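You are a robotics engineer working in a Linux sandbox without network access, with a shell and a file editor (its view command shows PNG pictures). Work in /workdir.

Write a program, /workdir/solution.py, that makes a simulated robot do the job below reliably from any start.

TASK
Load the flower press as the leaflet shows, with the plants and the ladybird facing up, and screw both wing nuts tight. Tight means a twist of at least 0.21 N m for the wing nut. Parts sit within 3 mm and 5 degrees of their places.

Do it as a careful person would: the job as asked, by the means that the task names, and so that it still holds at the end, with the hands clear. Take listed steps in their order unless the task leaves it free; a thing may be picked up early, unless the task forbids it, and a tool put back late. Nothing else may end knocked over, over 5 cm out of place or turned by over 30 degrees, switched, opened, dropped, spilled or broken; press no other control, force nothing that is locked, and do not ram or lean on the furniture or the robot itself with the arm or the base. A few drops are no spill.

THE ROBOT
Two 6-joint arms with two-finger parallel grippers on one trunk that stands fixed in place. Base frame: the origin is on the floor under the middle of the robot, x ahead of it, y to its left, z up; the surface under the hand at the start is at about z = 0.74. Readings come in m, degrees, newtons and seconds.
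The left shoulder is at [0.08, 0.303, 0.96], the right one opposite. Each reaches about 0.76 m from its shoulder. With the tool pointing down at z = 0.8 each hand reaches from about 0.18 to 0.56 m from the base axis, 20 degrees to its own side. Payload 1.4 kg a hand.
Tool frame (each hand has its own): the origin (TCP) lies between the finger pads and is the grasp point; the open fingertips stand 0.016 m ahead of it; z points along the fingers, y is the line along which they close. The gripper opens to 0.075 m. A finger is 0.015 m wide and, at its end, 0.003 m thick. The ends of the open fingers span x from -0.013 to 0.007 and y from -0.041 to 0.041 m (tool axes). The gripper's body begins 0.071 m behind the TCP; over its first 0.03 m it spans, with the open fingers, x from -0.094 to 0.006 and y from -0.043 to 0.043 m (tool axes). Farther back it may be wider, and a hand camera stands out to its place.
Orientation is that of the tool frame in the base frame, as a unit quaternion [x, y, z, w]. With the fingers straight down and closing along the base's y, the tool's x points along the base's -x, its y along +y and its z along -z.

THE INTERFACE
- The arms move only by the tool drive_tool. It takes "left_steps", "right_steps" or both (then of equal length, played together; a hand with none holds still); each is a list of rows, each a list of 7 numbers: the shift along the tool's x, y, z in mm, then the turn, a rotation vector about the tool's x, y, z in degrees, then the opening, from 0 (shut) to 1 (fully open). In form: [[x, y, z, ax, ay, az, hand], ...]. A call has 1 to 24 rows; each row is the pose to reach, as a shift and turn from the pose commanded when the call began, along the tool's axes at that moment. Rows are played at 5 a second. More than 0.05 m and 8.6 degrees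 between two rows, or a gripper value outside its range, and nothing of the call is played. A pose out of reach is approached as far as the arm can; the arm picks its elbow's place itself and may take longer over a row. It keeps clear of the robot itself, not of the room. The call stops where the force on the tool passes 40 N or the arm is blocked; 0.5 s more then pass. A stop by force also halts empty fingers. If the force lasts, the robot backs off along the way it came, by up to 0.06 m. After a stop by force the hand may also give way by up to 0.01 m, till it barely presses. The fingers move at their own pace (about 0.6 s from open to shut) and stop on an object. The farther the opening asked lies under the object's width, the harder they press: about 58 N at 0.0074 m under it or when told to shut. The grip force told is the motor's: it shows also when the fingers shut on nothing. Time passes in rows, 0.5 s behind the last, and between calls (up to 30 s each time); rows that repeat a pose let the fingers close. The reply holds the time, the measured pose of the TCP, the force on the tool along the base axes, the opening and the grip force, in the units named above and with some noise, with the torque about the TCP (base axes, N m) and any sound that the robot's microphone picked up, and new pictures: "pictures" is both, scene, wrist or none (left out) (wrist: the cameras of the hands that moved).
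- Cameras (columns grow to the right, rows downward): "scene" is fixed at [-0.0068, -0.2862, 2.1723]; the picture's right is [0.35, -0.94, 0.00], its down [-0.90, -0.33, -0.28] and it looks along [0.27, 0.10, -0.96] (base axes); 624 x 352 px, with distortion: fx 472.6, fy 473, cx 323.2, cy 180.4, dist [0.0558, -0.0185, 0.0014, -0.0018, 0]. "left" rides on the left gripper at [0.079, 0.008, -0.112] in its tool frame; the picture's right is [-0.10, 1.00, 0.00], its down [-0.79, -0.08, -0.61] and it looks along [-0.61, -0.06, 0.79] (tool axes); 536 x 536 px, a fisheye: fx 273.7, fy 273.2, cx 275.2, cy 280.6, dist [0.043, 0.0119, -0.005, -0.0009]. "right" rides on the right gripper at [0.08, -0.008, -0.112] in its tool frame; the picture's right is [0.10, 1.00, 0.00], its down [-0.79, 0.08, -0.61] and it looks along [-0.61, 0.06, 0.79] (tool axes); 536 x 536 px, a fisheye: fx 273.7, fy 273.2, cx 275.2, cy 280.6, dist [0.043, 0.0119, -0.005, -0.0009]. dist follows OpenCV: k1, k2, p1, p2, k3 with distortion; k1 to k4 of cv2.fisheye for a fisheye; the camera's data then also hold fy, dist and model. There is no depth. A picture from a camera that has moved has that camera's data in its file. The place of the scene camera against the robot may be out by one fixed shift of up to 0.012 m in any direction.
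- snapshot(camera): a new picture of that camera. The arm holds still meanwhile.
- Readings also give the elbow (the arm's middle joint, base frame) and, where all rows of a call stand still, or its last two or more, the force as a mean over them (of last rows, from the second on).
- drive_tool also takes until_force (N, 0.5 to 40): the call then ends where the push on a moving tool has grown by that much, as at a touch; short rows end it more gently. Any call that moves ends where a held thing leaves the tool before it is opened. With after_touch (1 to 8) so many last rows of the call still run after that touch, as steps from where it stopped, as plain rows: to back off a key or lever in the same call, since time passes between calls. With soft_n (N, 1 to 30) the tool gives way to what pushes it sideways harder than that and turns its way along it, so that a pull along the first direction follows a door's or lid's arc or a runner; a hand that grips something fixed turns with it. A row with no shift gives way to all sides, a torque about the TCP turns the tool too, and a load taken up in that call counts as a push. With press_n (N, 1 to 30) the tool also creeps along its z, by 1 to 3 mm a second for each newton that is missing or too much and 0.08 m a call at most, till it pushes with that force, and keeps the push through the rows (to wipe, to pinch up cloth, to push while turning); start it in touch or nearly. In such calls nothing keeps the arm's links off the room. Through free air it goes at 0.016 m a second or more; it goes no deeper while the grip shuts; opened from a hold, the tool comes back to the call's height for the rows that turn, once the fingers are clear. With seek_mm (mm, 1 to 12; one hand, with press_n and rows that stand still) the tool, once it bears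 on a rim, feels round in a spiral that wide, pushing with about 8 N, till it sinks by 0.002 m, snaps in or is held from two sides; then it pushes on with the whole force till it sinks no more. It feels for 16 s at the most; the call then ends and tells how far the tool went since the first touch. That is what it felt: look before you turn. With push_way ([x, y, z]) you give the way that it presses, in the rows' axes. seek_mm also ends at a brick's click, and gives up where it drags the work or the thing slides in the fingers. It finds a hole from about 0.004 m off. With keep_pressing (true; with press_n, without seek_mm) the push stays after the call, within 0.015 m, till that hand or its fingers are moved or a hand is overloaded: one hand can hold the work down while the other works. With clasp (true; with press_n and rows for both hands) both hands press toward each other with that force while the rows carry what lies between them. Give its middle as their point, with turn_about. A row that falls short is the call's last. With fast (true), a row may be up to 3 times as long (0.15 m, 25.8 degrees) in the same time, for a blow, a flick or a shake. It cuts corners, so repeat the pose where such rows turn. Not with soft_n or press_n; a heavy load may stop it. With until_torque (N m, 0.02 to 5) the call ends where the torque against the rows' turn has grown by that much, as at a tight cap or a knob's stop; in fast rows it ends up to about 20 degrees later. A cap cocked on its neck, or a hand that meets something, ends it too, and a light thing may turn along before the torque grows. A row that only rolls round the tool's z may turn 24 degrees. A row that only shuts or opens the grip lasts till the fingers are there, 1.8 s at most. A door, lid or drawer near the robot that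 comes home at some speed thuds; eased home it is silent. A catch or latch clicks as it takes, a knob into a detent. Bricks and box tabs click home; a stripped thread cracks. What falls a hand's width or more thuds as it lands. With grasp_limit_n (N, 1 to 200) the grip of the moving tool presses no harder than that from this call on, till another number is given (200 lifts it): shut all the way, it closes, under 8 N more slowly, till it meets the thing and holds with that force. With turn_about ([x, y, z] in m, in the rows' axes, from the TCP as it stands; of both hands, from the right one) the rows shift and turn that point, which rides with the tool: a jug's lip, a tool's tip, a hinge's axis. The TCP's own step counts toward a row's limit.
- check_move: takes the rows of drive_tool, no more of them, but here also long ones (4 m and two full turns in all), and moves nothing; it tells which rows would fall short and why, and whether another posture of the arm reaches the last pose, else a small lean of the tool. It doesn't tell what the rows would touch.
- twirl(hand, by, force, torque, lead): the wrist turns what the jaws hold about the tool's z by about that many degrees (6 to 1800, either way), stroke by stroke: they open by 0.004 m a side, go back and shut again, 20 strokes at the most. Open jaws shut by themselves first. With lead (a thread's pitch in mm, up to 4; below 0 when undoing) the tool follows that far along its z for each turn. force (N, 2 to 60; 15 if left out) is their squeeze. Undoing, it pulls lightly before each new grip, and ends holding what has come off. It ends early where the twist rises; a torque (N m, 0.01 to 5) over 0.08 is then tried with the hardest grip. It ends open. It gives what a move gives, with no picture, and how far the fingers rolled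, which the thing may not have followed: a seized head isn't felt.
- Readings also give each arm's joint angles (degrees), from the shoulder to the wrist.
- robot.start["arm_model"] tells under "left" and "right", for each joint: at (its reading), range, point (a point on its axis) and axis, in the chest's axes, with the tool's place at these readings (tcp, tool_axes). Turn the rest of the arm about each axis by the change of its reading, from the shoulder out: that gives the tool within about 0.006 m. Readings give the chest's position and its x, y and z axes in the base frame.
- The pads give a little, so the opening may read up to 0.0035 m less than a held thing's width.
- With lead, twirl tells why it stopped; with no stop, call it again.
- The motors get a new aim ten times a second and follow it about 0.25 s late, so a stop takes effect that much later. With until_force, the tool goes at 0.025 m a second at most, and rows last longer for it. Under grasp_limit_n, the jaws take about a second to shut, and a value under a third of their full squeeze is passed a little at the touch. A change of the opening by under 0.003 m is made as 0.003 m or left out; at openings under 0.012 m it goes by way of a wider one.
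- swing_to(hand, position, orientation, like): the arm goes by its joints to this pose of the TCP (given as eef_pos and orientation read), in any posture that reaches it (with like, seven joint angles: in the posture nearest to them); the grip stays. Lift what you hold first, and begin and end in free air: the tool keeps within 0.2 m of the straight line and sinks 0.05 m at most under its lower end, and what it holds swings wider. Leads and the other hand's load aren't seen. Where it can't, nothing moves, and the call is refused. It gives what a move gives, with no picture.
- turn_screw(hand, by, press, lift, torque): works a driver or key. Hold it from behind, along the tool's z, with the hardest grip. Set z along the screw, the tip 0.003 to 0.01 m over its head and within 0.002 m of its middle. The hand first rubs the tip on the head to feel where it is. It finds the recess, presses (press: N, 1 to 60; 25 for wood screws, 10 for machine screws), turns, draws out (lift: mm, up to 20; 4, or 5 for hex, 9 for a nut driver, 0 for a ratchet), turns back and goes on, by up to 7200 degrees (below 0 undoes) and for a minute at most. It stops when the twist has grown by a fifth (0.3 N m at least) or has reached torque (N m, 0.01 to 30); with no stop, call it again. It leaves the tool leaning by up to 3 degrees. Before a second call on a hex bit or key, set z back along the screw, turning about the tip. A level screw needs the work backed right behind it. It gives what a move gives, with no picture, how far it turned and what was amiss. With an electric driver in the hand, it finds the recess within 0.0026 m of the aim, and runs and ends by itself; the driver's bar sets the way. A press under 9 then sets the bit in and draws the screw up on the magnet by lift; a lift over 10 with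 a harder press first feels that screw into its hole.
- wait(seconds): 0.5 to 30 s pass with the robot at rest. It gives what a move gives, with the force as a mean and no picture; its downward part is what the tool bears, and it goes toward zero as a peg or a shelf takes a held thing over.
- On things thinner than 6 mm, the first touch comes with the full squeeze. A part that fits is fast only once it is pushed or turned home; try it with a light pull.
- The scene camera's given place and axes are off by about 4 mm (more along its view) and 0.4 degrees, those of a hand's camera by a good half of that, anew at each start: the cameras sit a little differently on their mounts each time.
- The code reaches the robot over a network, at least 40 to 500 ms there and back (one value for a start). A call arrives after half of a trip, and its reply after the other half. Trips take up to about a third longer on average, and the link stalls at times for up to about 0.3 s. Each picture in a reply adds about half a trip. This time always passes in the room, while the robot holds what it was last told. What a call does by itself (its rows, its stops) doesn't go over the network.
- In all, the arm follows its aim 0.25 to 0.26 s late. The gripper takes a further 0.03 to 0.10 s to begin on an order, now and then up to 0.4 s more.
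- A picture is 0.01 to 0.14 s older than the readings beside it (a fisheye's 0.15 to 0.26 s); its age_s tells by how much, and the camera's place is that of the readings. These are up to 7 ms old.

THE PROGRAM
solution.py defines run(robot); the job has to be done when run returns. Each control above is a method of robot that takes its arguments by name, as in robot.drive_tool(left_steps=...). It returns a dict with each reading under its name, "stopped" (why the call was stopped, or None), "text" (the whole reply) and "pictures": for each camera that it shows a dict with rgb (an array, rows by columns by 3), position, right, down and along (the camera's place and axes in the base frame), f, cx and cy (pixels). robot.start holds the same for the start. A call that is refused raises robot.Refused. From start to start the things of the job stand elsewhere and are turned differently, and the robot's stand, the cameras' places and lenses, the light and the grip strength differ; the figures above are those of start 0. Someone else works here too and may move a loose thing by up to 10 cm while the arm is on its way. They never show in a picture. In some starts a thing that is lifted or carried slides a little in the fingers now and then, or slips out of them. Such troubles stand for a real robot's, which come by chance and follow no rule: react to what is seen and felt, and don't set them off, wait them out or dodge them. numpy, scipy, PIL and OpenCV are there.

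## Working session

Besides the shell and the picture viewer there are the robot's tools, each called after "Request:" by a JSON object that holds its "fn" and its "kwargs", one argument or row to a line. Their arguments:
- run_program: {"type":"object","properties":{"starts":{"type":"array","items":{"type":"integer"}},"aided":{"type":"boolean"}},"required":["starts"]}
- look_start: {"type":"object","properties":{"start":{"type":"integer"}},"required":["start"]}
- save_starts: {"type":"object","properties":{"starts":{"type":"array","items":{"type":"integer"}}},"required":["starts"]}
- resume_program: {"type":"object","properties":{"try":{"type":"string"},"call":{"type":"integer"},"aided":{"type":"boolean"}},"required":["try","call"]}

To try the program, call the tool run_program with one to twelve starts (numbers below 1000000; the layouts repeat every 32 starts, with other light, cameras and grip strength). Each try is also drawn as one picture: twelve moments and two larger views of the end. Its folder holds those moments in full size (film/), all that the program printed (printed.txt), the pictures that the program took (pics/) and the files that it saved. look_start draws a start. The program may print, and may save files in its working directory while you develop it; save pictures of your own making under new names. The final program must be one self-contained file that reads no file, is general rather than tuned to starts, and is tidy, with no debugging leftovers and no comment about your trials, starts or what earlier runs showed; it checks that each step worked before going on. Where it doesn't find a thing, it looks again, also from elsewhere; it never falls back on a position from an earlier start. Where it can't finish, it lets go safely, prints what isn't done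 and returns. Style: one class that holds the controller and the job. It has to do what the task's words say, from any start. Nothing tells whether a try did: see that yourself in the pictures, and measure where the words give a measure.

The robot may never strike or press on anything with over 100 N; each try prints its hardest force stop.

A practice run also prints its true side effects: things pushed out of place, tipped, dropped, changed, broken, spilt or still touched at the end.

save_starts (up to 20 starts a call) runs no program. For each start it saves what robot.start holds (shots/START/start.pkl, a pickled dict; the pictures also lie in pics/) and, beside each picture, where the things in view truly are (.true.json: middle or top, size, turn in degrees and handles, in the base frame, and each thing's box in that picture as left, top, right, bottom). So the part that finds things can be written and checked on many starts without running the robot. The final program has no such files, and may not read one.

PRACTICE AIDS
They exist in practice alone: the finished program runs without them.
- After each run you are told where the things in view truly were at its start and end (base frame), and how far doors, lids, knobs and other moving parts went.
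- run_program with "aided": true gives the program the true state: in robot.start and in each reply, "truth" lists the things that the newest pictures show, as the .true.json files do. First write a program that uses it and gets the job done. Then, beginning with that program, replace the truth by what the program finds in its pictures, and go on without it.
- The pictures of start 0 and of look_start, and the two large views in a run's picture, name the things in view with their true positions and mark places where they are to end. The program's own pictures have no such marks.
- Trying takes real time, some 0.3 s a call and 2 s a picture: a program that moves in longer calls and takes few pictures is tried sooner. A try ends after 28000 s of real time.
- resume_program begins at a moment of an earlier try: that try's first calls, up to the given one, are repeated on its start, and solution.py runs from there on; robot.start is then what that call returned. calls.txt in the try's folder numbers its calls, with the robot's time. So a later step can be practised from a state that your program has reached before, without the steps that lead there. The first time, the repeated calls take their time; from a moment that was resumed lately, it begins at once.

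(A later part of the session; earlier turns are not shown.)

Request:
{"fn": "run_program", "kwargs": {
  "starts": [96,97,98,99,100,101,105,127,114,91,87],
  "aided": true
}}

```text
start 96: the program ran to its end; ended at 747 s after 293 calls; force stops 0; side effects: none; picture: runs/038_start96/film.png
truly, at the start (base frame, m): flower press base middle [0.423, -0.284, 0.762], turned 166.0 degrees; daisy blotter middle [0.424, -0.038, 0.753], turned -100.0 degrees; corrugated card middle [0.411, -0.466, 0.754], turned -79.0 degrees; fern blotter middle [0.5, -0.449, 0.753], turned -79.0 degrees; corrugated card middle [0.335, -0.022, 0.754], turned -100.0 degrees; ladybird board middle [0.512, -0.054, 0.756], turned -100.0 degrees; wing nut middle [0.588, -0.135, 0.747], turned -91.0 degrees; wing nut middle [0.302, -0.557, 0.747], turned -14.0 degrees; stubby screwdriver middle [0.283, 0.271, 0.792], turned 86.0 degrees; cross screw middle [0.283, 0.33, 0.752], turned 110.0 degrees; cross screw middle [0.283, 0.37, 0.752], turned 90.0 degrees; fittings stand middle [0.283, 0.379, 0.758], turned -90.0 degrees; name plate middle [0.283, 0.475, 0.762], turned -90.0 degrees; dinosaur stand middle [0.414, 0.42, 0.748], turned -90.0 degrees; orange rib middle [0.428, 0.185, 0.793], turned 0.0 degrees; tail spike piece middle [0.382, 0.185, 0.768], turned 0.0 degrees
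truly, at the end (base frame, m): flower press base middle [0.423, -0.283, 0.762], turned 166.0 degrees; daisy blotter middle [0.423, -0.284, 0.755], turned 166.0 degrees; corrugated card middle [0.424, -0.283, 0.766], turned -14.0 degrees; fern blotter middle [0.424, -0.283, 0.762], turned -14.0 degrees; corrugated card middle [0.422, -0.282, 0.759], turned 166.0 degrees; ladybird board middle [0.424, -0.283, 0.772], turned 166.0 degrees; wing nut middle [0.588, -0.135, 0.747], turned -91.0 degrees; wing nut middle [0.302, -0.557, 0.747], turned -14.0 degrees; stubby screwdriver middle [0.283, 0.271, 0.792], turned 86.0 degrees; cross screw middle [0.283, 0.33, 0.752], turned 110.0 degrees; cross screw middle [0.283, 0.37, 0.752], turned 90.0 degrees; fittings stand middle [0.283, 0.379, 0.758], turned -90.0 degrees; name plate middle [0.283, 0.475, 0.762], turned -90.0 degrees; dinosaur stand middle [0.414, 0.42, 0.748], turned -90.0 degrees; orange rib middle [0.428, 0.185, 0.793], turned 0.0 degrees; tail spike piece middle [0.382, 0.185, 0.768], turned 0.0 degrees
Not done: sheets only. 5 of 5 sheets are loaded and 0 of 2 wing nuts are tight.
5 293 56 581 s

start 97: the program ran to its end; ended at 817 s after 331 calls; force stops 0; side effects: none; picture: runs/038_start97/film.png
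truly, at the start (base frame, m): flower press base middle [0.491, -0.281, 0.762], turned 7.0 degrees; daisy blotter middle [0.457, -0.022, 0.753], turned -82.0 degrees; corrugated card middle [0.394, -0.514, 0.754], turned -94.0 degrees; fern blotter middle [0.484, -0.519, 0.753], turned -94.0 degrees; corrugated card middle [0.367, -0.034, 0.754], turned -82.0 degrees; ladybird board middle [0.546, -0.009, 0.756], turned -82.0 degrees; wing nut middle [0.285, -0.207, 0.747], turned 81.0 degrees; wing nut middle [0.3, -0.582, 0.747], turned -177.0 degrees; stubby screwdriver middle [0.233, 0.271, 0.792], turned 86.0 degrees; cross screw middle [0.233, 0.33, 0.752], turned 110.0 degrees; cross screw middle [0.233, 0.37, 0.752], turned 90.0 degrees; fittings stand middle [0.233, 0.379, 0.758], turned -90.0 degrees; dinosaur stand middle [0.364, 0.42, 0.748], turned -90.0 degrees; orange rib middle [0.378, 0.185, 0.793], turned 0.0 degrees; name plate middle [0.233, 0.475, 0.762], turned -90.0 degrees; dinosaur backbone middle [0.493, 0.406, 0.792], turned -90.0 degrees
truly, at the end (base frame, m): flower press base middle [0.49, -0.281, 0.762], turned 6.0 degrees; daisy blotter middle [0.491, -0.28, 0.755], turned -174.0 degrees; corrugated card middle [0.491, -0.281, 0.766], turned 6.0 degrees; fern blotter middle [0.491, -0.281, 0.762], turned -174.0 degrees; corrugated card middle [0.491, -0.28, 0.759], turned -174.0 degrees; ladybird board middle [0.491, -0.281, 0.772], turned -174.0 degrees; wing nut middle [0.285, -0.207, 0.747], turned 81.0 degrees; wing nut middle [0.3, -0.582, 0.747], turned -177.0 degrees; stubby screwdriver middle [0.233, 0.271, 0.792], turned 86.0 degrees; cross screw middle [0.233, 0.33, 0.752], turned 110.0 degrees; cross screw middle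 [0.233, 0.37, 0.752], turned 90.0 degrees; fittings stand middle [0.233, 0.379, 0.758], turned -90.0 degrees; dinosaur stand middle [0.364, 0.42, 0.748], turned -90.0 degrees; orange rib middle [0.378, 0.185, 0.793], turned 0.0 degrees; name plate middle [0.233, 0.475, 0.762], turned -90.0 degrees; dinosaur backbone middle [0.493, 0.406, 0.792], turned -90.0 degrees
Not done: sheets only. 5 of 5 sheets are loaded and 0 of 2 wing nuts are tight.
5 331 70 614 s

start 98: the program ran to its end; ended at 1037 s after 440 calls; force stops 0; side effects: none; picture: runs/038_start98/film.png
truly, at the start (base frame, m): flower press base middle [0.5, -0.248, 0.762], turned -87.0 degrees; daisy blotter middle [0.52, -0.045, 0.753], turned -106.0 degrees; corrugated card middle [0.537, -0.483, 0.754], turned -92.0 degrees; fern blotter middle [0.626, -0.485, 0.753], turned -92.0 degrees; corrugated card middle [0.433, -0.02, 0.754], turned -106.0 degrees; ladybird board middle [0.606, -0.07, 0.756], turned -106.0 degrees; wing nut middle [0.441, -0.483, 0.747], turned -164.0 degrees; wing nut middle [0.603, -0.313, 0.747], turned -94.0 degrees; stubby screwdriver middle [0.333, 0.271, 0.792], turned 86.0 degrees; cross screw middle [0.333, 0.33, 0.752], turned 110.0 degrees; cross screw middle [0.333, 0.37, 0.752], turned 90.0 degrees; fittings stand middle [0.333, 0.379, 0.758], turned -90.0 degrees; name plate middle [0.333, 0.475, 0.762], turned -90.0 degrees; dinosaur stand middle [0.464, 0.42, 0.748], turned -90.0 degrees; tail spike piece middle [0.432, 0.185, 0.768], turned 0.0 degrees; orange rib middle [0.478, 0.185, 0.793], turned 0.0 degrees
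truly, at the end (base frame, m): flower press base middle [0.508, -0.251, 0.762], turned -87.0 degrees; daisy blotter middle [0.508, -0.251, 0.755], turned -87.0 degrees; corrugated card middle [0.507, -0.25, 0.766], turned 93.0 degrees; fern blotter middle [0.508, -0.252, 0.762], turned -87.0 degrees; corrugated card middle [0.507, -0.251, 0.759], turned -87.0 degrees; ladybird board middle [0.508, -0.25, 0.772], turned -87.0 degrees; wing nut middle [0.441, -0.483, 0.747], turned -164.0 degrees; wing nut middle [0.614, -0.317, 0.746], turned -89.0 degrees; stubby screwdriver middle [0.333, 0.271, 0.792], turned 86.0 degrees; cross screw middle [0.333, 0.33, 0.752], turned 110.0 degrees; cross screw middle [0.333, 0.37, 0.752], turned 90.0 degrees; fittings stand middle [0.333, 0.379, 0.758], turned -90.0 degrees; name plate middle [0.333, 0.475, 0.762], turned -90.0 degrees; dinosaur stand middle [0.464, 0.42, 0.748], turned -90.0 degrees; tail spike piece middle [0.432, 0.185, 0.768], turned 0.0 degrees; orange rib middle [0.478, 0.185, 0.793], turned 0.0 degrees
Not done: sheets only. 5 of 5 sheets are loaded and 0 of 2 wing nuts are tight.
5 440 70 868 s

start 99: the program ran to its end; ended at 458 s after 192 calls; force stops 0; side effects: none; picture: runs/038_start99/film.png
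truly, at the start (base frame, m): flower press base middle [0.38, -0.314, 0.762], turned -177.0 degrees; daisy blotter middle [0.394, -0.047, 0.753], turned -102.0 degrees; corrugated card middle [0.423, -0.453, 0.754], turned -108.0 degrees; fern blotter middle [0.508, -0.48, 0.753], turned -108.0 degrees; corrugated card middle [0.306, -0.028, 0.754], turned -102.0 degrees; ladybird board middle [0.482, -0.066, 0.756], turned -102.0 degrees; wing nut middle [0.431, -0.232, 0.747], turned 138.0 degrees; wing nut middle [0.51, -0.228, 0.747], turned 115.0 degrees; stubby screwdriver middle [0.233, 0.271, 0.792], turned 86.0 degrees; cross screw middle [0.233, 0.33, 0.752], turned 110.0 degrees; cross screw middle [0.233, 0.37, 0.752], turned 90.0 degrees; fittings stand middle [0.233, 0.379, 0.758], turned -90.0 degrees; dinosaur stand middle [0.364, 0.42, 0.748], turned -90.0 degrees; orange rib middle [0.378, 0.185, 0.793], turned 0.0 degrees; name plate middle [0.233, 0.475, 0.762], turned -90.0 degrees; dinosaur backbone middle [0.493, 0.407, 0.792], turned -90.0 degrees
truly, at the end (base frame, m): flower press base middle [0.38, -0.314, 0.762], turned -177.0 degrees; daisy blotter middle [0.379, -0.313, 0.755], turned -177.0 degrees; corrugated card middle [0.381, -0.313, 0.759], turned 3.0 degrees; fern blotter middle [0.379, -0.313, 0.762], turned -177.0 degrees; corrugated card middle [0.379, -0.313, 0.766], turned -177.0 degrees; ladybird board middle [0.38, -0.313, 0.772], turned -177.0 degrees; wing nut middle [0.434, -0.234, 0.746], turned 140.0 degrees; wing nut middle [0.51, -0.228, 0.747], turned 115.0 degrees; stubby screwdriver middle [0.233, 0.271, 0.792], turned 86.0 degrees; cross screw middle [0.233, 0.33, 0.752], turned 110.0 degrees; cross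 screw middle [0.233, 0.37, 0.752], turned 90.0 degrees; fittings stand middle [0.233, 0.379, 0.758], turned -90.0 degrees; dinosaur stand middle [0.364, 0.42, 0.748], turned -90.0 degrees; orange rib middle [0.378, 0.185, 0.793], turned 0.0 degrees; name plate middle [0.233, 0.475, 0.762], turned -90.0 degrees; dinosaur backbone middle [0.493, 0.407, 0.792], turned -90.0 degrees
Not done: sheets only. 5 of 5 sheets are loaded and 0 of 2 wing nuts are tight.
5 192 40 364 s

start 100: the program ran to its end; ended at 500 s after 211 calls; force stops 0; side effects: none; picture: runs/038_start100/film.png
truly, at the start (base frame, m): flower press base middle [0.327, -0.314, 0.762], turned 72.0 degrees; daisy blotter middle [0.406, -0.033, 0.753], turned -73.0 degrees; corrugated card middle [0.406, -0.516, 0.754], turned -83.0 degrees; fern blotter middle [0.496, -0.505, 0.753], turned -83.0 degrees; corrugated card middle [0.32, -0.059, 0.754], turned -73.0 degrees; ladybird board middle [0.492, -0.007, 0.756], turned -73.0 degrees; wing nut middle [0.534, -0.22, 0.747], turned 94.0 degrees; wing nut middle [0.507, -0.347, 0.747], turned 172.0 degrees; drying rest middle [0.406, -0.033, 0.746], turned -73.0 degrees; orange rib middle [0.378, 0.185, 0.793], turned 0.0 degrees; tail spike piece middle [0.332, 0.185, 0.768], turned 0.0 degrees; short leg frame middle [0.424, 0.185, 0.786], turned 0.0 degrees; slotted stand middle [0.378, 0.185, 0.747], turned -90.0 degrees; stubby screwdriver middle [0.233, 0.271, 0.792], turned 86.0 degrees; drying rest middle [0.451, -0.51, 0.746], turned -83.0 degrees; cross screw middle [0.233, 0.33, 0.752], turned 110.0 degrees
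truly, at the end (base frame, m): flower press base middle [0.327, -0.314, 0.762], turned 73.0 degrees; daisy blotter middle [0.327, -0.314, 0.755], turned -107.0 degrees; corrugated card middle [0.572, -0.387, 0.742], turned 89.0 degrees; fern blotter middle [0.326, -0.314, 0.762], turned -107.0 degrees; corrugated card middle [0.327, -0.314, 0.759], turned -107.0 degrees; ladybird board middle [0.492, -0.007, 0.756], turned -73.0 degrees; wing nut middle [0.534, -0.22, 0.747], turned 94.0 degrees; wing nut middle [0.509, -0.347, 0.746], turned 171.0 degrees; stubby screwdriver middle [0.233, 0.271, 0.792], turned 86.0 degrees; cross screw middle [0.233, 0.33, 0.752], turned 110.0 degrees; fittings stand middle [0.233, 0.379, 0.758], turned -90.0 degrees; dinosaur stand middle [0.364, 0.42, 0.748], turned -90.0 degrees; name plate middle [0.233, 0.475, 0.762], turned -90.0 degrees; orange rib middle [0.378, 0.185, 0.793], turned 0.0 degrees; dinosaur backbone middle [0.493, 0.406, 0.792], turned -90.0 degrees; tail spike piece middle [0.332, 0.185, 0.768], turned 0.0 degrees
Not done: the corrugated card can't be got at. 3 of 5 sheets are loaded and 0 of 2 wing nuts are tight.
3 211 44 391 s

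start 101: the program ran to its end; ended at 671 s after 296 calls; force stops 0; side effects: none; picture: runs/038_start101/film.png
truly, at the start (base frame, m): flower press base middle [0.511, -0.285, 0.762], turned -132.0 degrees; daisy blotter middle [0.497, -0.066, 0.753], turned -79.0 degrees; corrugated card middle [0.519, -0.529, 0.754], turned -60.0 degrees; fern blotter middle [0.597, -0.484, 0.753], turned -60.0 degrees; corrugated card middle [0.409, -0.084, 0.754], turned -79.0 degrees; ladybird board middle [0.585, -0.049, 0.756], turned -79.0 degrees; wing nut middle [0.373, -0.35, 0.747], turned -8.0 degrees; wing nut middle [0.413, -0.529, 0.747], turned 87.0 degrees; stubby screwdriver middle [0.333, 0.271, 0.792], turned 86.0 degrees; cross screw middle [0.333, 0.33, 0.752], turned 110.0 degrees; cross screw middle [0.333, 0.37, 0.752], turned 90.0 degrees; fittings stand middle [0.333, 0.379, 0.758], turned -90.0 degrees; name plate middle [0.333, 0.475, 0.762], turned -90.0 degrees; dinosaur stand middle [0.464, 0.42, 0.748], turned -90.0 degrees; tail spike piece middle [0.432, 0.185, 0.768], turned 0.0 degrees; orange rib middle [0.478, 0.185, 0.793], turned 0.0 degrees
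truly, at the end (base frame, m): flower press base middle [0.512, -0.286, 0.762], turned -132.0 degrees; daisy blotter middle [0.513, -0.285, 0.755], turned -132.0 degrees; corrugated card middle [0.512, -0.285, 0.766], turned 48.0 degrees; fern blotter middle [0.513, -0.286, 0.762], turned 48.0 degrees; corrugated card middle [0.513, -0.286, 0.759], turned 48.0 degrees; ladybird board middle [0.511, -0.286, 0.772], turned -132.0 degrees; wing nut middle [0.373, -0.35, 0.747], turned -8.0 degrees; wing nut middle [0.413, -0.529, 0.747], turned 87.0 degrees; stubby screwdriver middle [0.333, 0.271, 0.792], turned 86.0 degrees; cross screw middle [0.333, 0.33, 0.752], turned 110.0 degrees; cross screw middle [0.333, 0.37, 0.752], turned 90.0 degrees; fittings stand middle [0.333, 0.379, 0.758], turned -90.0 degrees; name plate middle [0.333, 0.475, 0.762], turned -90.0 degrees; dinosaur stand middle [0.464, 0.42, 0.748], turned -90.0 degrees; tail spike piece middle [0.432, 0.185, 0.768], turned 0.0 degrees; orange rib middle [0.478, 0.185, 0.793], turned 0.0 degrees
Not done: sheets only. 5 of 5 sheets are loaded and 0 of 2 wing nuts are tight.
5 296 52 561 s

start 105: the program ran to its end; ended at 1130 s after 513 calls; force stops 0; side effects: none; picture: runs/038_start105/film.png
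truly, at the start (base frame, m): flower press base middle [0.441, -0.333, 0.762], turned -180.0 degrees; daisy blotter middle [0.562, -0.066, 0.753], turned -76.0 degrees; corrugated card middle [0.499, -0.474, 0.754], turned -76.0 degrees; fern blotter middle [0.586, -0.452, 0.753], turned -76.0 degrees; corrugated card middle [0.475, -0.087, 0.754], turned -76.0 degrees; ladybird board middle [0.649, -0.045, 0.756], turned -76.0 degrees; wing nut middle [0.364, -0.124, 0.747], turned -43.0 degrees; wing nut middle [0.465, -0.597, 0.747], turned 99.0 degrees; stubby screwdriver middle [0.333, 0.271, 0.792], turned 86.0 degrees; cross screw middle [0.333, 0.33, 0.752], turned 110.0 degrees; cross screw middle [0.333, 0.37, 0.752], turned 90.0 degrees; fittings stand middle [0.333, 0.379, 0.758], turned -90.0 degrees; name plate middle [0.333, 0.475, 0.762], turned -90.0 degrees; dinosaur stand middle [0.464, 0.42, 0.748], turned -90.0 degrees; tail spike piece middle [0.432, 0.185, 0.768], turned 0.0 degrees; orange rib middle [0.478, 0.185, 0.793], turned 0.0 degrees
truly, at the end (base frame, m): flower press base middle [0.451, -0.318, 0.762], turned 168.0 degrees; daisy blotter middle [0.452, -0.318, 0.755], turned -12.0 degrees; corrugated card middle [0.452, -0.318, 0.759], turned -12.0 degrees; fern blotter middle [0.452, -0.318, 0.762], turned -12.0 degrees; corrugated card middle [0.452, -0.317, 0.766], turned -12.0 degrees; ladybird board middle [0.452, -0.318, 0.772], turned -11.0 degrees; wing nut middle [0.518, -0.331, 0.791], turned -178.0 degrees; wing nut middle [0.465, -0.597, 0.747], turned 99.0 degrees; stubby screwdriver middle [0.333, 0.271, 0.792], turned 86.0 degrees; cross screw middle [0.333, 0.33, 0.752], turned 110.0 degrees; cross screw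 middle [0.333, 0.37, 0.752], turned 90.0 degrees; fittings stand middle [0.333, 0.379, 0.758], turned -90.0 degrees; name plate middle [0.333, 0.475, 0.762], turned -90.0 degrees; dinosaur stand middle [0.464, 0.42, 0.748], turned -90.0 degrees; tail spike piece middle [0.432, 0.185, 0.768], turned 0.0 degrees; orange rib middle [0.478, 0.185, 0.793], turned 0.0 degrees
Not done: the press can't be found. 5 of 5 sheets are loaded and 0 of 2 wing nuts are tight.
5 513 97 1078 s

start 127: the program ran to its end; ended at 2097 s after 952 calls; force stops 0; side effects: none; picture: runs/038_start127/film.png
truly, at the start (base frame, m): flower press base middle [0.574, -0.288, 0.762], turned -178.0 degrees; daisy blotter middle [0.599, -0.022, 0.753], turned -65.0 degrees; corrugated card middle [0.542, -0.522, 0.754], turned -85.0 degrees; fern blotter middle [0.632, -0.515, 0.753], turned -85.0 degrees; corrugated card middle [0.517, -0.06, 0.754], turned -65.0 degrees; ladybird board middle [0.68, 0.017, 0.756], turned -65.0 degrees; wing nut middle [0.42, -0.139, 0.747], turned 179.0 degrees; wing nut middle [0.566, -0.379, 0.747], turned -77.0 degrees; stubby screwdriver middle [0.383, 0.271, 0.792], turned 86.0 degrees; cross screw middle [0.383, 0.37, 0.752], turned 90.0 degrees; fittings stand middle [0.383, 0.379, 0.758], turned -90.0 degrees; name plate middle [0.383, 0.475, 0.762], turned -90.0 degrees; dinosaur stand middle [0.514, 0.42, 0.748], turned -90.0 degrees; tail spike piece middle [0.482, 0.185, 0.768], turned 0.0 degrees; orange rib middle [0.528, 0.185, 0.793], turned 0.0 degrees; dinosaur head middle [0.38, 0.621, 0.751], turned -78.0 degrees
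truly, at the end (base frame, m): flower press base middle [0.558, -0.281, 0.762], turned -178.0 degrees; daisy blotter middle [0.558, -0.282, 0.755], turned -178.0 degrees; corrugated card middle [0.558, -0.282, 0.759], turned 2.0 degrees; fern blotter middle [0.558, -0.281, 0.762], turned 2.0 degrees; corrugated card middle [0.559, -0.282, 0.766], turned -179.0 degrees; ladybird board middle [0.558, -0.281, 0.772], turned -179.0 degrees; wing nut middle [0.42, -0.139, 0.747], turned 179.0 degrees; wing nut middle [0.49, -0.283, 0.786], turned 1.0 degrees; stubby screwdriver middle [0.383, 0.271, 0.792], turned 86.0 degrees; cross screw middle [0.383, 0.37, 0.752], turned 90.0 degrees; fittings stand middle [0.383, 0.379, 0.758], turned -90.0 degrees; name plate middle [0.383, 0.475, 0.762], turned -90.0 degrees; dinosaur stand middle [0.514, 0.42, 0.748], turned -90.0 degrees; tail spike piece middle [0.482, 0.185, 0.768], turned 0.0 degrees; orange rib middle [0.528, 0.185, 0.793], turned 0.0 degrees; dinosaur head middle [0.38, 0.621, 0.751], turned -78.0 degrees
Not done: a wing nut doesn't get tight. 5 of 5 sheets are loaded and 0 of 2 wing nuts are tight.
5 952 119 2687 s

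start 114: the program ran to its end; ended at 1411 s after 587 calls; force stops 0; side effects: none; picture: runs/038_start114/film.png
truly, at the start (base frame, m): flower press base middle [0.57, -0.292, 0.762], turned 178.0 degrees; daisy blotter middle [0.536, -0.126, 0.753], turned -111.0 degrees; corrugated card middle [0.488, -0.553, 0.754], turned -111.0 degrees; fern blotter middle [0.572, -0.585, 0.753], turned -111.0 degrees; corrugated card middle [0.452, -0.094, 0.754], turned -111.0 degrees; ladybird board middle [0.62, -0.158, 0.756], turned -111.0 degrees; wing nut middle [0.371, -0.281, 0.747], turned 10.0 degrees; wing nut middle [0.367, -0.408, 0.747], turned -96.0 degrees; stubby screwdriver middle [0.333, 0.221, 0.792], turned 86.0 degrees; cross screw middle [0.333, 0.32, 0.752], turned 90.0 degrees; name plate middle [0.333, 0.425, 0.762], turned -90.0 degrees; cross screw middle [0.333, 0.28, 0.752], turned 110.0 degrees; fittings stand middle [0.333, 0.329, 0.758], turned -90.0 degrees; dinosaur stand middle [0.464, 0.37, 0.748], turned -90.0 degrees; dinosaur head middle [0.33, 0.571, 0.751], turned -78.0 degrees; tail spike piece middle [0.432, 0.135, 0.768], turned 0.0 degrees
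truly, at the end (base frame, m): flower press base middle [0.552, -0.314, 0.762], turned -174.0 degrees; daisy blotter middle [0.552, -0.314, 0.755], turned -173.0 degrees; corrugated card middle [0.553, -0.314, 0.759], turned 7.0 degrees; fern blotter middle [0.552, -0.314, 0.762], turned 7.0 degrees; corrugated card middle [0.553, -0.314, 0.766], turned -173.0 degrees; ladybird board middle [0.552, -0.314, 0.772], turned -173.0 degrees; wing nut middle [0.484, -0.322, 0.786], turned -130.0 degrees; wing nut middle [0.619, -0.306, 0.786], turned 163.0 degrees; stubby screwdriver middle [0.333, 0.221, 0.792], turned 86.0 degrees; cross screw middle [0.333, 0.32, 0.752], turned 90.0 degrees; name plate middle [0.333, 0.425, 0.762], turned -90.0 degrees; cross screw middle [0.333, 0.28, 0.752], turned 110.0 degrees; fittings stand middle [0.333, 0.329, 0.758], turned -90.0 degrees; dinosaur stand middle [0.464, 0.37, 0.748], turned -90.0 degrees; dinosaur head middle [0.33, 0.571, 0.751], turned -78.0 degrees; tail spike piece middle [0.432, 0.135, 0.768], turned 0.0 degrees
The press is loaded; its wing nuts bore 0.26 and 0.29 N m.
5 587 95 1625 s

start 91: the program ran to its end; ended at 1282 s after 541 calls; force stops 0; side effects: none; picture: runs/038_start91/film.png
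truly, at the start (base frame, m): flower press base middle [0.582, -0.255, 0.762], turned 8.0 degrees; daisy blotter middle [0.532, -0.109, 0.753], turned -94.0 degrees; corrugated card middle [0.504, -0.488, 0.754], turned -82.0 degrees; fern blotter middle [0.593, -0.475, 0.753], turned -82.0 degrees; corrugated card middle [0.443, -0.103, 0.754], turned -94.0 degrees; ladybird board middle [0.622, -0.116, 0.756], turned -94.0 degrees; wing nut middle [0.354, -0.544, 0.747], turned 82.0 degrees; wing nut middle [0.462, -0.292, 0.747], turned -11.0 degrees; stubby screwdriver middle [0.333, 0.271, 0.792], turned 86.0 degrees; cross screw middle [0.333, 0.33, 0.752], turned 110.0 degrees; cross screw middle [0.333, 0.37, 0.752], turned 90.0 degrees; fittings stand middle [0.333, 0.379, 0.758], turned -90.0 degrees; name plate middle [0.333, 0.475, 0.762], turned -90.0 degrees; dinosaur stand middle [0.464, 0.42, 0.748], turned -90.0 degrees; tail spike piece middle [0.432, 0.185, 0.768], turned 0.0 degrees; orange rib middle [0.478, 0.185, 0.793], turned 0.0 degrees
truly, at the end (base frame, m): flower press base middle [0.568, -0.262, 0.762], turned 7.0 degrees; daisy blotter middle [0.568, -0.261, 0.755], turned -173.0 degrees; corrugated card middle [0.567, -0.262, 0.759], turned 7.0 degrees; fern blotter middle [0.567, -0.262, 0.762], turned 7.0 degrees; corrugated card middle [0.567, -0.262, 0.766], turned -173.0 degrees; ladybird board middle [0.568, -0.262, 0.772], turned -172.0 degrees; wing nut middle [0.635, -0.254, 0.786], turned 15.0 degrees; wing nut middle [0.5, -0.27, 0.786], turned 79.0 degrees; stubby screwdriver middle [0.333, 0.271, 0.792], turned 86.0 degrees; cross screw middle [0.333, 0.33, 0.752], turned 110.0 degrees; cross screw middle [0.333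, 0.37, 0.752], turned 90.0 degrees; fittings stand middle [0.333, 0.379, 0.758], turned -90.0 degrees; name plate middle [0.333, 0.475, 0.762], turned -90.0 degrees; dinosaur stand middle [0.464, 0.42, 0.748], turned -90.0 degrees; tail spike piece middle [0.432, 0.185, 0.768], turned 0.0 degrees; orange rib middle [0.478, 0.185, 0.793], turned 0.0 degrees
The press is loaded; its wing nuts bore 0.31 and 0.38 N m.
5 541 87 1529 s

start 87: the program ran to its end; ended at 1252 s after 734 calls; force stops 0; side effects: none; picture: runs/038_start87/film.png
truly, at the start (base frame, m): flower press base middle [0.493, -0.26, 0.762], turned 150.0 degrees; daisy blotter middle [0.487, -0.026, 0.753], turned -105.0 degrees; corrugated card middle [0.454, -0.445, 0.754], turned -94.0 degrees; fern blotter middle [0.544, -0.451, 0.753], turned -94.0 degrees; corrugated card middle [0.401, -0.002, 0.754], turned -105.0 degrees; ladybird board middle [0.574, -0.05, 0.756], turned -105.0 degrees; wing nut middle [0.355, -0.439, 0.747], turned -69.0 degrees; wing nut middle [0.338, -0.521, 0.747], turned 19.0 degrees; stubby screwdriver middle [0.283, 0.271, 0.792], turned 86.0 degrees; cross screw middle [0.283, 0.33, 0.752], turned 110.0 degrees; cross screw middle [0.283, 0.37, 0.752], turned 90.0 degrees; fittings stand middle [0.283, 0.379, 0.758], turned -90.0 degrees; name plate middle [0.283, 0.475, 0.762], turned -90.0 degrees; dinosaur stand middle [0.414, 0.42, 0.748], turned -90.0 degrees; orange rib middle [0.428, 0.185, 0.793], turned 0.0 degrees; tail spike piece middle [0.382, 0.185, 0.768], turned 0.0 degrees
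truly, at the end (base frame, m): flower press base middle [0.509, -0.27, 0.762], turned 122.0 degrees; daisy blotter middle [0.509, -0.27, 0.755], turned 122.0 degrees; corrugated card middle [0.509, -0.27, 0.759], turned -58.0 degrees; fern blotter middle [0.509, -0.27, 0.762], turned 122.0 degrees; corrugated card middle [0.509, -0.27, 0.766], turned 122.0 degrees; ladybird board middle [0.509, -0.27, 0.772], turned 122.0 degrees; wing nut middle [0.474, -0.212, 0.788], turned -81.0 degrees; wing nut middle [0.338, -0.521, 0.747], turned 19.0 degrees; stubby screwdriver middle [0.283, 0.271, 0.792], turned 86.0 degrees; cross screw middle [0.283, 0.33, 0.752], turned 110.0 degrees; cross screw middle [0.283, 0.37, 0.752], turned 90.0 degrees; fittings stand middle [0.283, 0.379, 0.758], turned -90.0 degrees; name plate middle [0.283, 0.475, 0.762], turned -90.0 degrees; dinosaur stand middle [0.414, 0.42, 0.748], turned -90.0 degrees; orange rib middle [0.428, 0.185, 0.793], turned 0.0 degrees; tail spike piece middle [0.382, 0.185, 0.768], turned 0.0 degrees
Not done: a wing nut doesn't get tight. 5 of 5 sheets are loaded and 0 of 2 wing nuts are tight.
5 734 71 1911 s
```

```bash
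cd /workdir && wc -l src/*.py && cat src/g_screw.py
```

```text
   229 src/a_geometry.py
   434 src/b_vision.py
   479 src/c_control.py
    80 src/d_survey.py
   430 src/e_sheets.py
   260 src/f_nuts.py
   360 src/g_screw.py
  2272 total

    # ------------------------------------------------------------ bringing the press within reach

    def on_bolt(self, side, height, press=None):
        """The pose of a nut with its foot so high over a bolt's top and its wings where a stroke begins."""
        point = transform(self.slab_pose(self.base) if press is None else press, [side * HOLE_X, 0, BOLT_TOP + height])
        return pose(rot("z", bearing(point) + 5), point)

    def stroke_margin(self, side, press=None):
        """The least joint margin of a half turn round a bolt."""
        start = self.on_bolt(side, 0.004, press)
        return min(self.margin(self.nut_grip(start @ pose(rot("z", -angle)), 0, SCREW_LEAN)) for angle in range(0, 181, 45))

    def press_grip(self, goal):
        """A pose in the press's frame that pinches its long sides both where it stands and at a goal, or None."""
        here, boxes, others = self.slab_pose(self.base), self.obstacles(), self.obstacles(self.base)
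        for _, grip in self.sheet_grips(-0.004, (0,)):
            if (all(self.margin(shift(z=z) @ T @ grip) > 3 for T in (here, goal) for z in (0, 0.022))
                    and self.clearance(here @ grip, SHEET_OPENING, boxes) > 0
                    and self.clearance(goal @ grip, SHEET_OPENING, others) > 0):
                return grip
        return None

    def move_press(self, goal, grip):
        """Pinches the press by its long sides and sets it down at a goal."""
        planned = self.slab_pose(self.base)
        self.travel(self.raised(planned @ grip, 0.055), grip=SHEET_OPENING / FULL_OPENING)
        self.look()
        here = self.slab_pose(self.base)
        if self.base.seen and np.linalg.norm(here[:3, 3] - planned[:3, 3]) < 0.01:
            self.reach(self.raised(here @ grip, 0.04), 0.002, 0.004, 2, step=0.008)
            self.reach(here @ grip, 0.002, 0.002, 2, 3, step=0.005)
            if abs(self.set_grip(0, SHEET_SQUEEZE, 7) - WIDTH) < 0.004:
                lift = shift(z=0.022)
                self.move(lift @ here @ grip, lift @ goal @ grip, step=0.006, learn=False)
                self.lower_onto(shift(z=-0.001) @ goal @ grip, 0.004)
                self.place_slab(self.base, goal, 0.004, 3.0)
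                self.base.along = goal[:2, 0]
            self.let_go(SHEET_OPENING, 0.055)
        self.find_press()

    def bring_within_reach(self, side):
        """Moves the press, no more than need be, if the hand can't turn a nut on this bolt where it stands."""
        for _ in range(4):
            if self.stroke_margin(side) > 9:
                return
            here, steps = self.slab_pose(self.base), np.arange(-0.2, 0.201, 0.01)
            moves = sorted(itertools.product(steps, steps, range(-90, 91, 15)),
                           key=lambda move: np.hypot(move[0], move[1]) + 0.001 * abs(move[2]))
            for x, y, turn in moves:
                goal = shift(x, y) @ here @ pose(rot("z", turn))
                radii = reach_of(transform(goal, [(-HOLE_X, 0, 0), (HOLE_X, 0, 0)]).T)
                if (0.24 < radii.min() and radii.max() < 0.495 and self.has_room(self.base, goal, 0.008)
                        and self.stroke_margin(side, goal) > 14):
                    grip = self.press_grip(goal)
                    if grip is not None:
                        self.move_press(goal, grip)
                        break
            else:
                break
        if self.stroke_margin(side) < 3:
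            raise RuntimeError("a bolt is out of the hand's reach")

    def put_press_back(self, home):
        for _ in range(3):
            error = untwist(inverse(home) @ self.slab_pose(self.base))
            if np.linalg.norm(error[3:]) < 0.035 and abs(np.degrees(error[2])) < 20:
                return
            goals = [home @ twist(share * error) for share in (0.15, 0.3, 0.45, 0.0)]
            goals = [goal for goal in goals if self.has_room(self.base, goal, 0.003) and self.press_grip(goal) is not None]
            if not goals:
                return
            self.move_press(goals[0], self.press_grip(goals[0]))

    # ------------------------------------------------------------ screwing

    def bear_down(self, T, start, end, **options):
        """Changes the force with which the hand presses down at T."""
        return self.follow([self.joints_for(T)] * 3, rest=1, press=np.linspace(start, end, 4)[1:], **options)

    def turn_range(self, nut, tool, most):
        """How far the hand at a tool pose can turn a nut clockwise."""
        in_nut = inverse(nut.pose) @ tool
        angle = 0
        while angle < most and self.margin(nut.pose @ pose(rot("z", -angle - 5)) @ in_nut) > 3:
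            angle += 5
        return min(angle, most)

    def read_twist(self, nut):
        """The torque against a clockwise turn about a nut's axis."""
        lever = self.tool()[:3, 3] - nut.pose[:3, 3]
        return self.reply["right_ft_torque"][2] + np.cross(lever, self.reply["right_contact_force"])[2]

    def turn_nut(self, nut, by, force, **options):
        """Turns the gripped nut clockwise about its axis while pressing it down; tells whether it ran freely."""
        start = self.tool()
        in_nut = inverse(nut.pose) @ start
        by = self.turn_range(nut, start, by)
        angles = np.linspace(0, by, int(np.ceil(by / 7.9)) + 1)[1:]
        free = self.bear_down(start, LIGHT_PRESS, force) and by > 0 and self.follow(
            [self.joints_for(nut.pose @ pose(rot("z", -angle)) @ in_nut) for angle in angles],
            rest=0, press=force, **options)
        if free:
            nut.idle_twists.append(self.read_twist(nut))
        nut.pose = nut.pose @ pose(rot("z", wrap(heading(self.tool()) - heading(start) + 90) - 90))
        self.bear_down(nut.pose @ in_nut, force * free, 0)
        return free

    def press_in_camera(self, nut):
        """The press as a new picture alone shows it, whether it stands or hangs from the held nut; or None."""
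        self.play([self.command] * 2, picture=True)
        self.take_view()
        standing, bolt = self.expect(self.base)[0], shift(nut.side * HOLE_X, 0, BOLT_TOP - 0.002)
        hanging = shift(*nut.in_camera[:3, 3] - (standing @ bolt)[:3, 3]) @ standing
        for turn in (0, *range(-12, -181, -12)):
            fits = [self.fit_stack(T @ bolt @ pose(rot("z", turn)) @ inverse(bolt), pose_doubt(3, 0.004), (8, 5, 3))
                    for T in (standing, hanging)]
            fits = [fit for fit in fits if fit is not None and fit.valid]
            if fits:
                return max(fits, key=lambda fit: fit.score).pose
        return None

    def gap_to_bolt(self, nut):
        """How far a new picture shows the held nut from its seat on the bolt, across the line of sight; 0 if unsure."""
        press = self.press_in_camera(nut)
        if press is None or not self.holds_nut():
            return 0.0
        seat = transform(press, [nut.side * HOLE_X, 0, BOLT_TOP - 0.0025])
        return np.linalg.norm(np.cross(seat, nut.in_camera[:3, 3])) / np.linalg.norm(seat)

    def gauge_nut(self, nut):
        """Rests the held nut on the board, where a picture tells just how far it is from the camera."""
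        inward = -0.036 * nut.side * self.slab_pose(self.base)[:3, 0]
        rest = shift(*inward) @ self.on_bolt(nut.side, self.stack_height() - BOLT_TOP) @ inverse(self.mount() @ nut.in_camera)
        above = shift(z=0.017) @ rest
        if min(self.margin(rest), self.margin(above)) < 1:
            return
        self.move(above, rest, step=0.004, rest=0)
        self.bear_down(rest, 0, LIGHT_PRESS)
        press = self.press_in_camera(nut)
        if press is not None and nut.seen:
            gap = transform(inverse(press) @ nut.in_camera, NUT_POINTS)[:, 2].min() - self.stack_height() + GAUGE_SINK
            sight = nut.in_camera[:3, 3]
            nut.in_camera = nut.gripped = shift(*-np.clip(gap, -0.005, 0.005) * sight / (sight @ press[:3, 2])) @ nut.in_camera
        self.move(above, step=0.004, rest=0)

    def has_caught(self, nut):
        """Pulls lightly: a nut that has caught its thread takes the press along, and is set down again."""
        start, height = self.tool(), 0.007
        for rise, least, most in ((0.008, 0.0001, 0.0025), (0.015, 0.0, 0.006)):
            while self.tool()[2, 3] < start[2, 3] + rise and height < rise + 0.008:
                height = max(height + 0.003, rise + 0.002)
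                self.move(self.raised(start, height), step=0.003, learn=False)
            if least <= self.gap_to_bolt(nut) < most:
                self.move(start, step=0.003, learn=False)
                return True
        return False

    def holds_upright(self, nut):
        return self.holds_nut() and abs(swing_of(self.mount() @ nut.in_camera) - SCREW_LEAN) < 15

    def seat_nut(self, nut, nudge):
        """Lines the held nut up over its bolt and sets it lightly on the tip; tells whether it got there."""
        def target(height):
            return shift(*nudge) @ self.on_bolt(nut.side, height) @ inverse(self.mount() @ nut.in_camera)

        def misfit(tool):
            held = self.mount() @ nut.in_camera
            error = untwist(inverse(target(0.003) @ held) @ tool @ held)
            return np.r_[np.degrees(error[:3]) / [2.5, 2.5, 6], error[3:] / [0.0006, 0.0006, 0.002]]

        if not self.holds_upright(nut) or min(self.margin(target(z)) for z in (0, 0.008)) < 1:
            return False
        self.move(target(0.008), target(0.003), step=0.004)
        self.look()
        if not (nut.seen and self.base.seen):
            return False
        self.settle(misfit, 6)
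        self.move(target(-0.001), step=0.001, rest=0, learn=False)
        self.bear_down(target(-0.001), 0, LIGHT_PRESS)
        return True

    def start_nut(self, nut, side):
        """Sets the held nut on a bolt and turns it until its thread has caught; tells whether it has."""
        nut.side, nut.idle_twists = side, []
        for attempt in range(10):
            over = self.on_bolt(side, 0) @ inverse(self.mount() @ nut.in_camera)
            if not self.holds_upright(nut) or self.margin(over) < 1 or (attempt > 1 and not nut.seen):
                return False
            self.travel(self.raised(over, 0.02))
            self.look(search=True)
            if not self.base.seen:
                self.find_press()
                continue
            if self.holds_upright(nut) and attempt % 3 < 2:
                self.gauge_nut(nut)
            if self.seat_nut(nut, spiral(attempt)):
                held = self.camera() @ nut.in_camera
                nut.pose = pose(rot("z", heading(held)), held[:3, 3])
                self.turn_nut(nut, 180, LIGHT_PRESS + 1)
                caught = self.has_caught(nut)
                self.place_slab(self.base, self.slab_pose(self.base), 0.004, 3.0)
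                if caught:
                    return True
        return False

    def turn_back(self, nut):
        """Opens the hand, turns it back round the nut on its bolt, and looks."""
        self.set_grip(STROKE_OPENING, rows=1)
        back = 180 * np.floor((wrap(heading(self.on_bolt(nut.side, 0)) - heading(nut.pose) - 90) + 110) / 180)
        turns = np.linspace(0, back, int(back / 12) + 1)[1:] if back > 0 else [0]
        waypoints = [self.joints_for(shift(*-self.stroke_miss * turn / 180)
                                     @ self.nut_grip(nut.pose @ pose(rot("z", turn)), 0, SCREW_LEAN)) for turn in turns]
        if min(map(joint_margin, waypoints)) < 0:
            nut.seen = None
            return
        self.place_slab(self.base, self.slab_pose(self.base), 0.002, 2.0 + 4 * (self.adrift or not self.base.seen))
        self.follow(waypoints, rest=5, learn=False, fast=True, picture=True)
        self.study(False)
        if nut.seen and back > 0:
            self.stroke_miss += 0.5 * np.clip(self.tool()[:3, 3] - self.stroke_grip(nut)[:3, 3], -0.004, 0.004)

    def stroke_grip(self, nut):
        """Of the two ways to grip a nut on its bolt, the one that leaves the most room to turn it."""
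        ahead = wrap(heading(nut.pose) - heading(self.on_bolt(nut.side, 0)) + 70, 180) - 70
        nut.pose = pose(rot("z", heading(self.on_bolt(nut.side, 0)) + ahead), nut.pose[:3, 3])
        return self.nut_grip(nut.pose, 0, SCREW_LEAN)

    def return_to_nut(self, nut):
        """Backs off, finds the press, and comes down round the nut again; tells whether it is still on its bolt."""
        self.let_go(STROKE_OPENING)
        self.find_press()
        self.bring_within_reach(nut.side)
        for turn in (0, -60, -120):
            above = self.raised(self.nut_grip(self.on_bolt(nut.side, 0) @ pose(rot("z", turn)), 0, SCREW_LEAN), 0.03)
            self.travel(above, grip=STROKE_OPENING / FULL_OPENING)
            self.look()
            if nut.seen:
                self.travel(self.raised(self.stroke_grip(nut), 0.03))
                self.move(self.stroke_grip(nut), step=0.005)
                self.look()
            if nut.seen:
                return True
        return False

    def tighten(self, nut):
        """Turns the gripped nut slowly while pressing it down hard; returns the twist that it came to bear."""
        start = self.tool()
        in_nut, idle = inverse(nut.pose) @ start, np.median(nut.idle_twists or [0.06])
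        goal, force, twists = start, TIGHT_PRESS + 6, [0.0]
        self.bear_down(start, 0, force)
        for angle in np.arange(3, self.turn_range(nut, start, 60), 3):
            force = np.clip(force + 0.5 * (TIGHT_PRESS - self.reply["right_contact_force"][2]), TIGHT_PRESS, 46)
            goal = nut.pose @ pose(rot("z", -angle)) @ in_nut
            if not self.follow([self.joints_for(goal)], rest=2, press=force):
                force = 0
                break
            twists.append(self.read_twist(nut) - idle)
            if min(twists[-2:]) > TIGHT + 0.07 or (angle > 20 and max(twists) < 0.08):
                break
        nut.pose = nut.pose @ pose(rot("z", heading(self.tool()) - heading(start)))
        self.bear_down(nut.pose @ in_nut, force, 0)
        return np.max(np.minimum(twists, [0, *twists[:-1]]))

    def run_down(self, nut):
        """Screws a nut that has caught down its bolt, half a turn at a time, and tight; tells whether it is."""
        self.held, self.fitted[nut.side] = None, nut
        nut.height, nut.twist, seated = -0.002, 0.0, False
        for _ in range(30):
            before = heading(self.slab_pose(self.base))
            self.turn_back(nut)
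            if not (nut.seen and self.base.misses < 2 and self.stroke_margin(nut.side) > 1) and not self.return_to_nut(nut):
                del self.fitted[nut.side]
                return False
            nut.height = np.clip(nut.pose[2, 3] - TABLE - BOLT_TOP, -0.008, 0)
            seated = seated or abs(wrap(heading(self.slab_pose(self.base)) - before)) > 10
            grip = self.stroke_grip(nut)
            miss = untwist(inverse(grip) @ self.tool())
            if np.linalg.norm(miss[3:]) > 0.002 or abs(np.degrees(miss[2])) > 4:
                self.reach(grip, tries=2, step=0.008)
            if abs(self.set_grip(0, STROKE_SQUEEZE, 4) - WING_SPAN) > 0.004:
                continue
            if not seated:
                end = heading(self.on_bolt(nut.side, 0)) - 180
                seated = not self.turn_nut(nut, wrap(heading(nut.pose) - end - 110) + 110, RUN_PRESS, until_torque=0.12)
                continue
            nut.twist = max(nut.twist, self.tighten(nut))
            if nut.twist > TIGHT + 0.03:
                self.let_go(STROKE_OPENING)
                self.place_slab(self.base, self.slab_pose(self.base), 0.005, 5.0)
                return True
            seated = nut.twist > 0.08
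        raise RuntimeError("a wing nut doesn't get tight")

    def fasten(self, side):
        for _ in range(6):
            self.find_press()
            self.bring_within_reach(side)
            nut = self.take_nut()
            if self.start_nut(nut, side):
                if self.run_down(nut):
                    return
            else:
                self.put_away()
        raise RuntimeError("a wing nut doesn't go onto its bolt")

    # ------------------------------------------------------------ the job

    def put_away(self):
        """Lays whatever the hand holds in a free place."""
        if self.held is not None and self.reply["right_width"] > 0.005:
            boxes, in_tool = self.obstacles(), self.mount() @ self.held.in_camera
            if self.held.kind == "nut":
                place = self.standing_place(in_tool, 180, boxes, self.free_spots(self.held, boxes), self.joints)
            else:
                place = self.laying_place(in_tool, self.sheet_places(self.held), boxes)
            if place is not None:
                return self.put_nut_down(place) if self.held.kind == "nut" else self.lay_sheet(place)
        self.let_go(min(self.reply["right_width"] + 0.014, FULL_OPENING))

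    def check_press(self):
        """Looks whether the loaded press stands with both nuts down on the ladybird board."""
        unseen = set(self.fitted)
        for turn in (0, 50, -50, 90):
            if unseen:
                self.find_press(turn)
                unseen -= {side for side, nut in self.fitted.items()
                           if nut.seen and nut.pose[2, 3] < TABLE + self.stack_height() + 0.004}
        if unseen:
            raise RuntimeError("a wing nut isn't seen down on the board")

    def do_job(self):
        self.park_left_hand()
        self.survey()
        self.choose_way_round()
        for kind in LEAFLET:
            self.load_sheet(kind)
        self.read_facing()
        home = self.slab_pose(self.base)
        for side in sorted((-1, 1), key=lambda side: -self.stroke_margin(side)):
            self.fasten(side)
        self.find_press()
        self.put_press_back(home)
        self.check_press()

    def run(self):
        try:
            self.do_job()
            print("The press is loaded; its wing nuts bore %s N m."
                  % " and ".join("%.2f" % nut.twist for nut in self.fitted.values()))
        except (RuntimeError, self.robot.Refused) as trouble:
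            tight = sum(nut.twist > TIGHT for nut in self.fitted.values())
            print("Not done: %s. %d of 5 sheets are loaded and %d of 2 wing nuts are tight."
                  % (trouble, len(self.stack), tight))
            self.put_away()
        self.travel(pose(DOWN, (0.32, -0.35, TABLE + 0.2)))


def run(robot):
    FlowerPress(robot).run()
```

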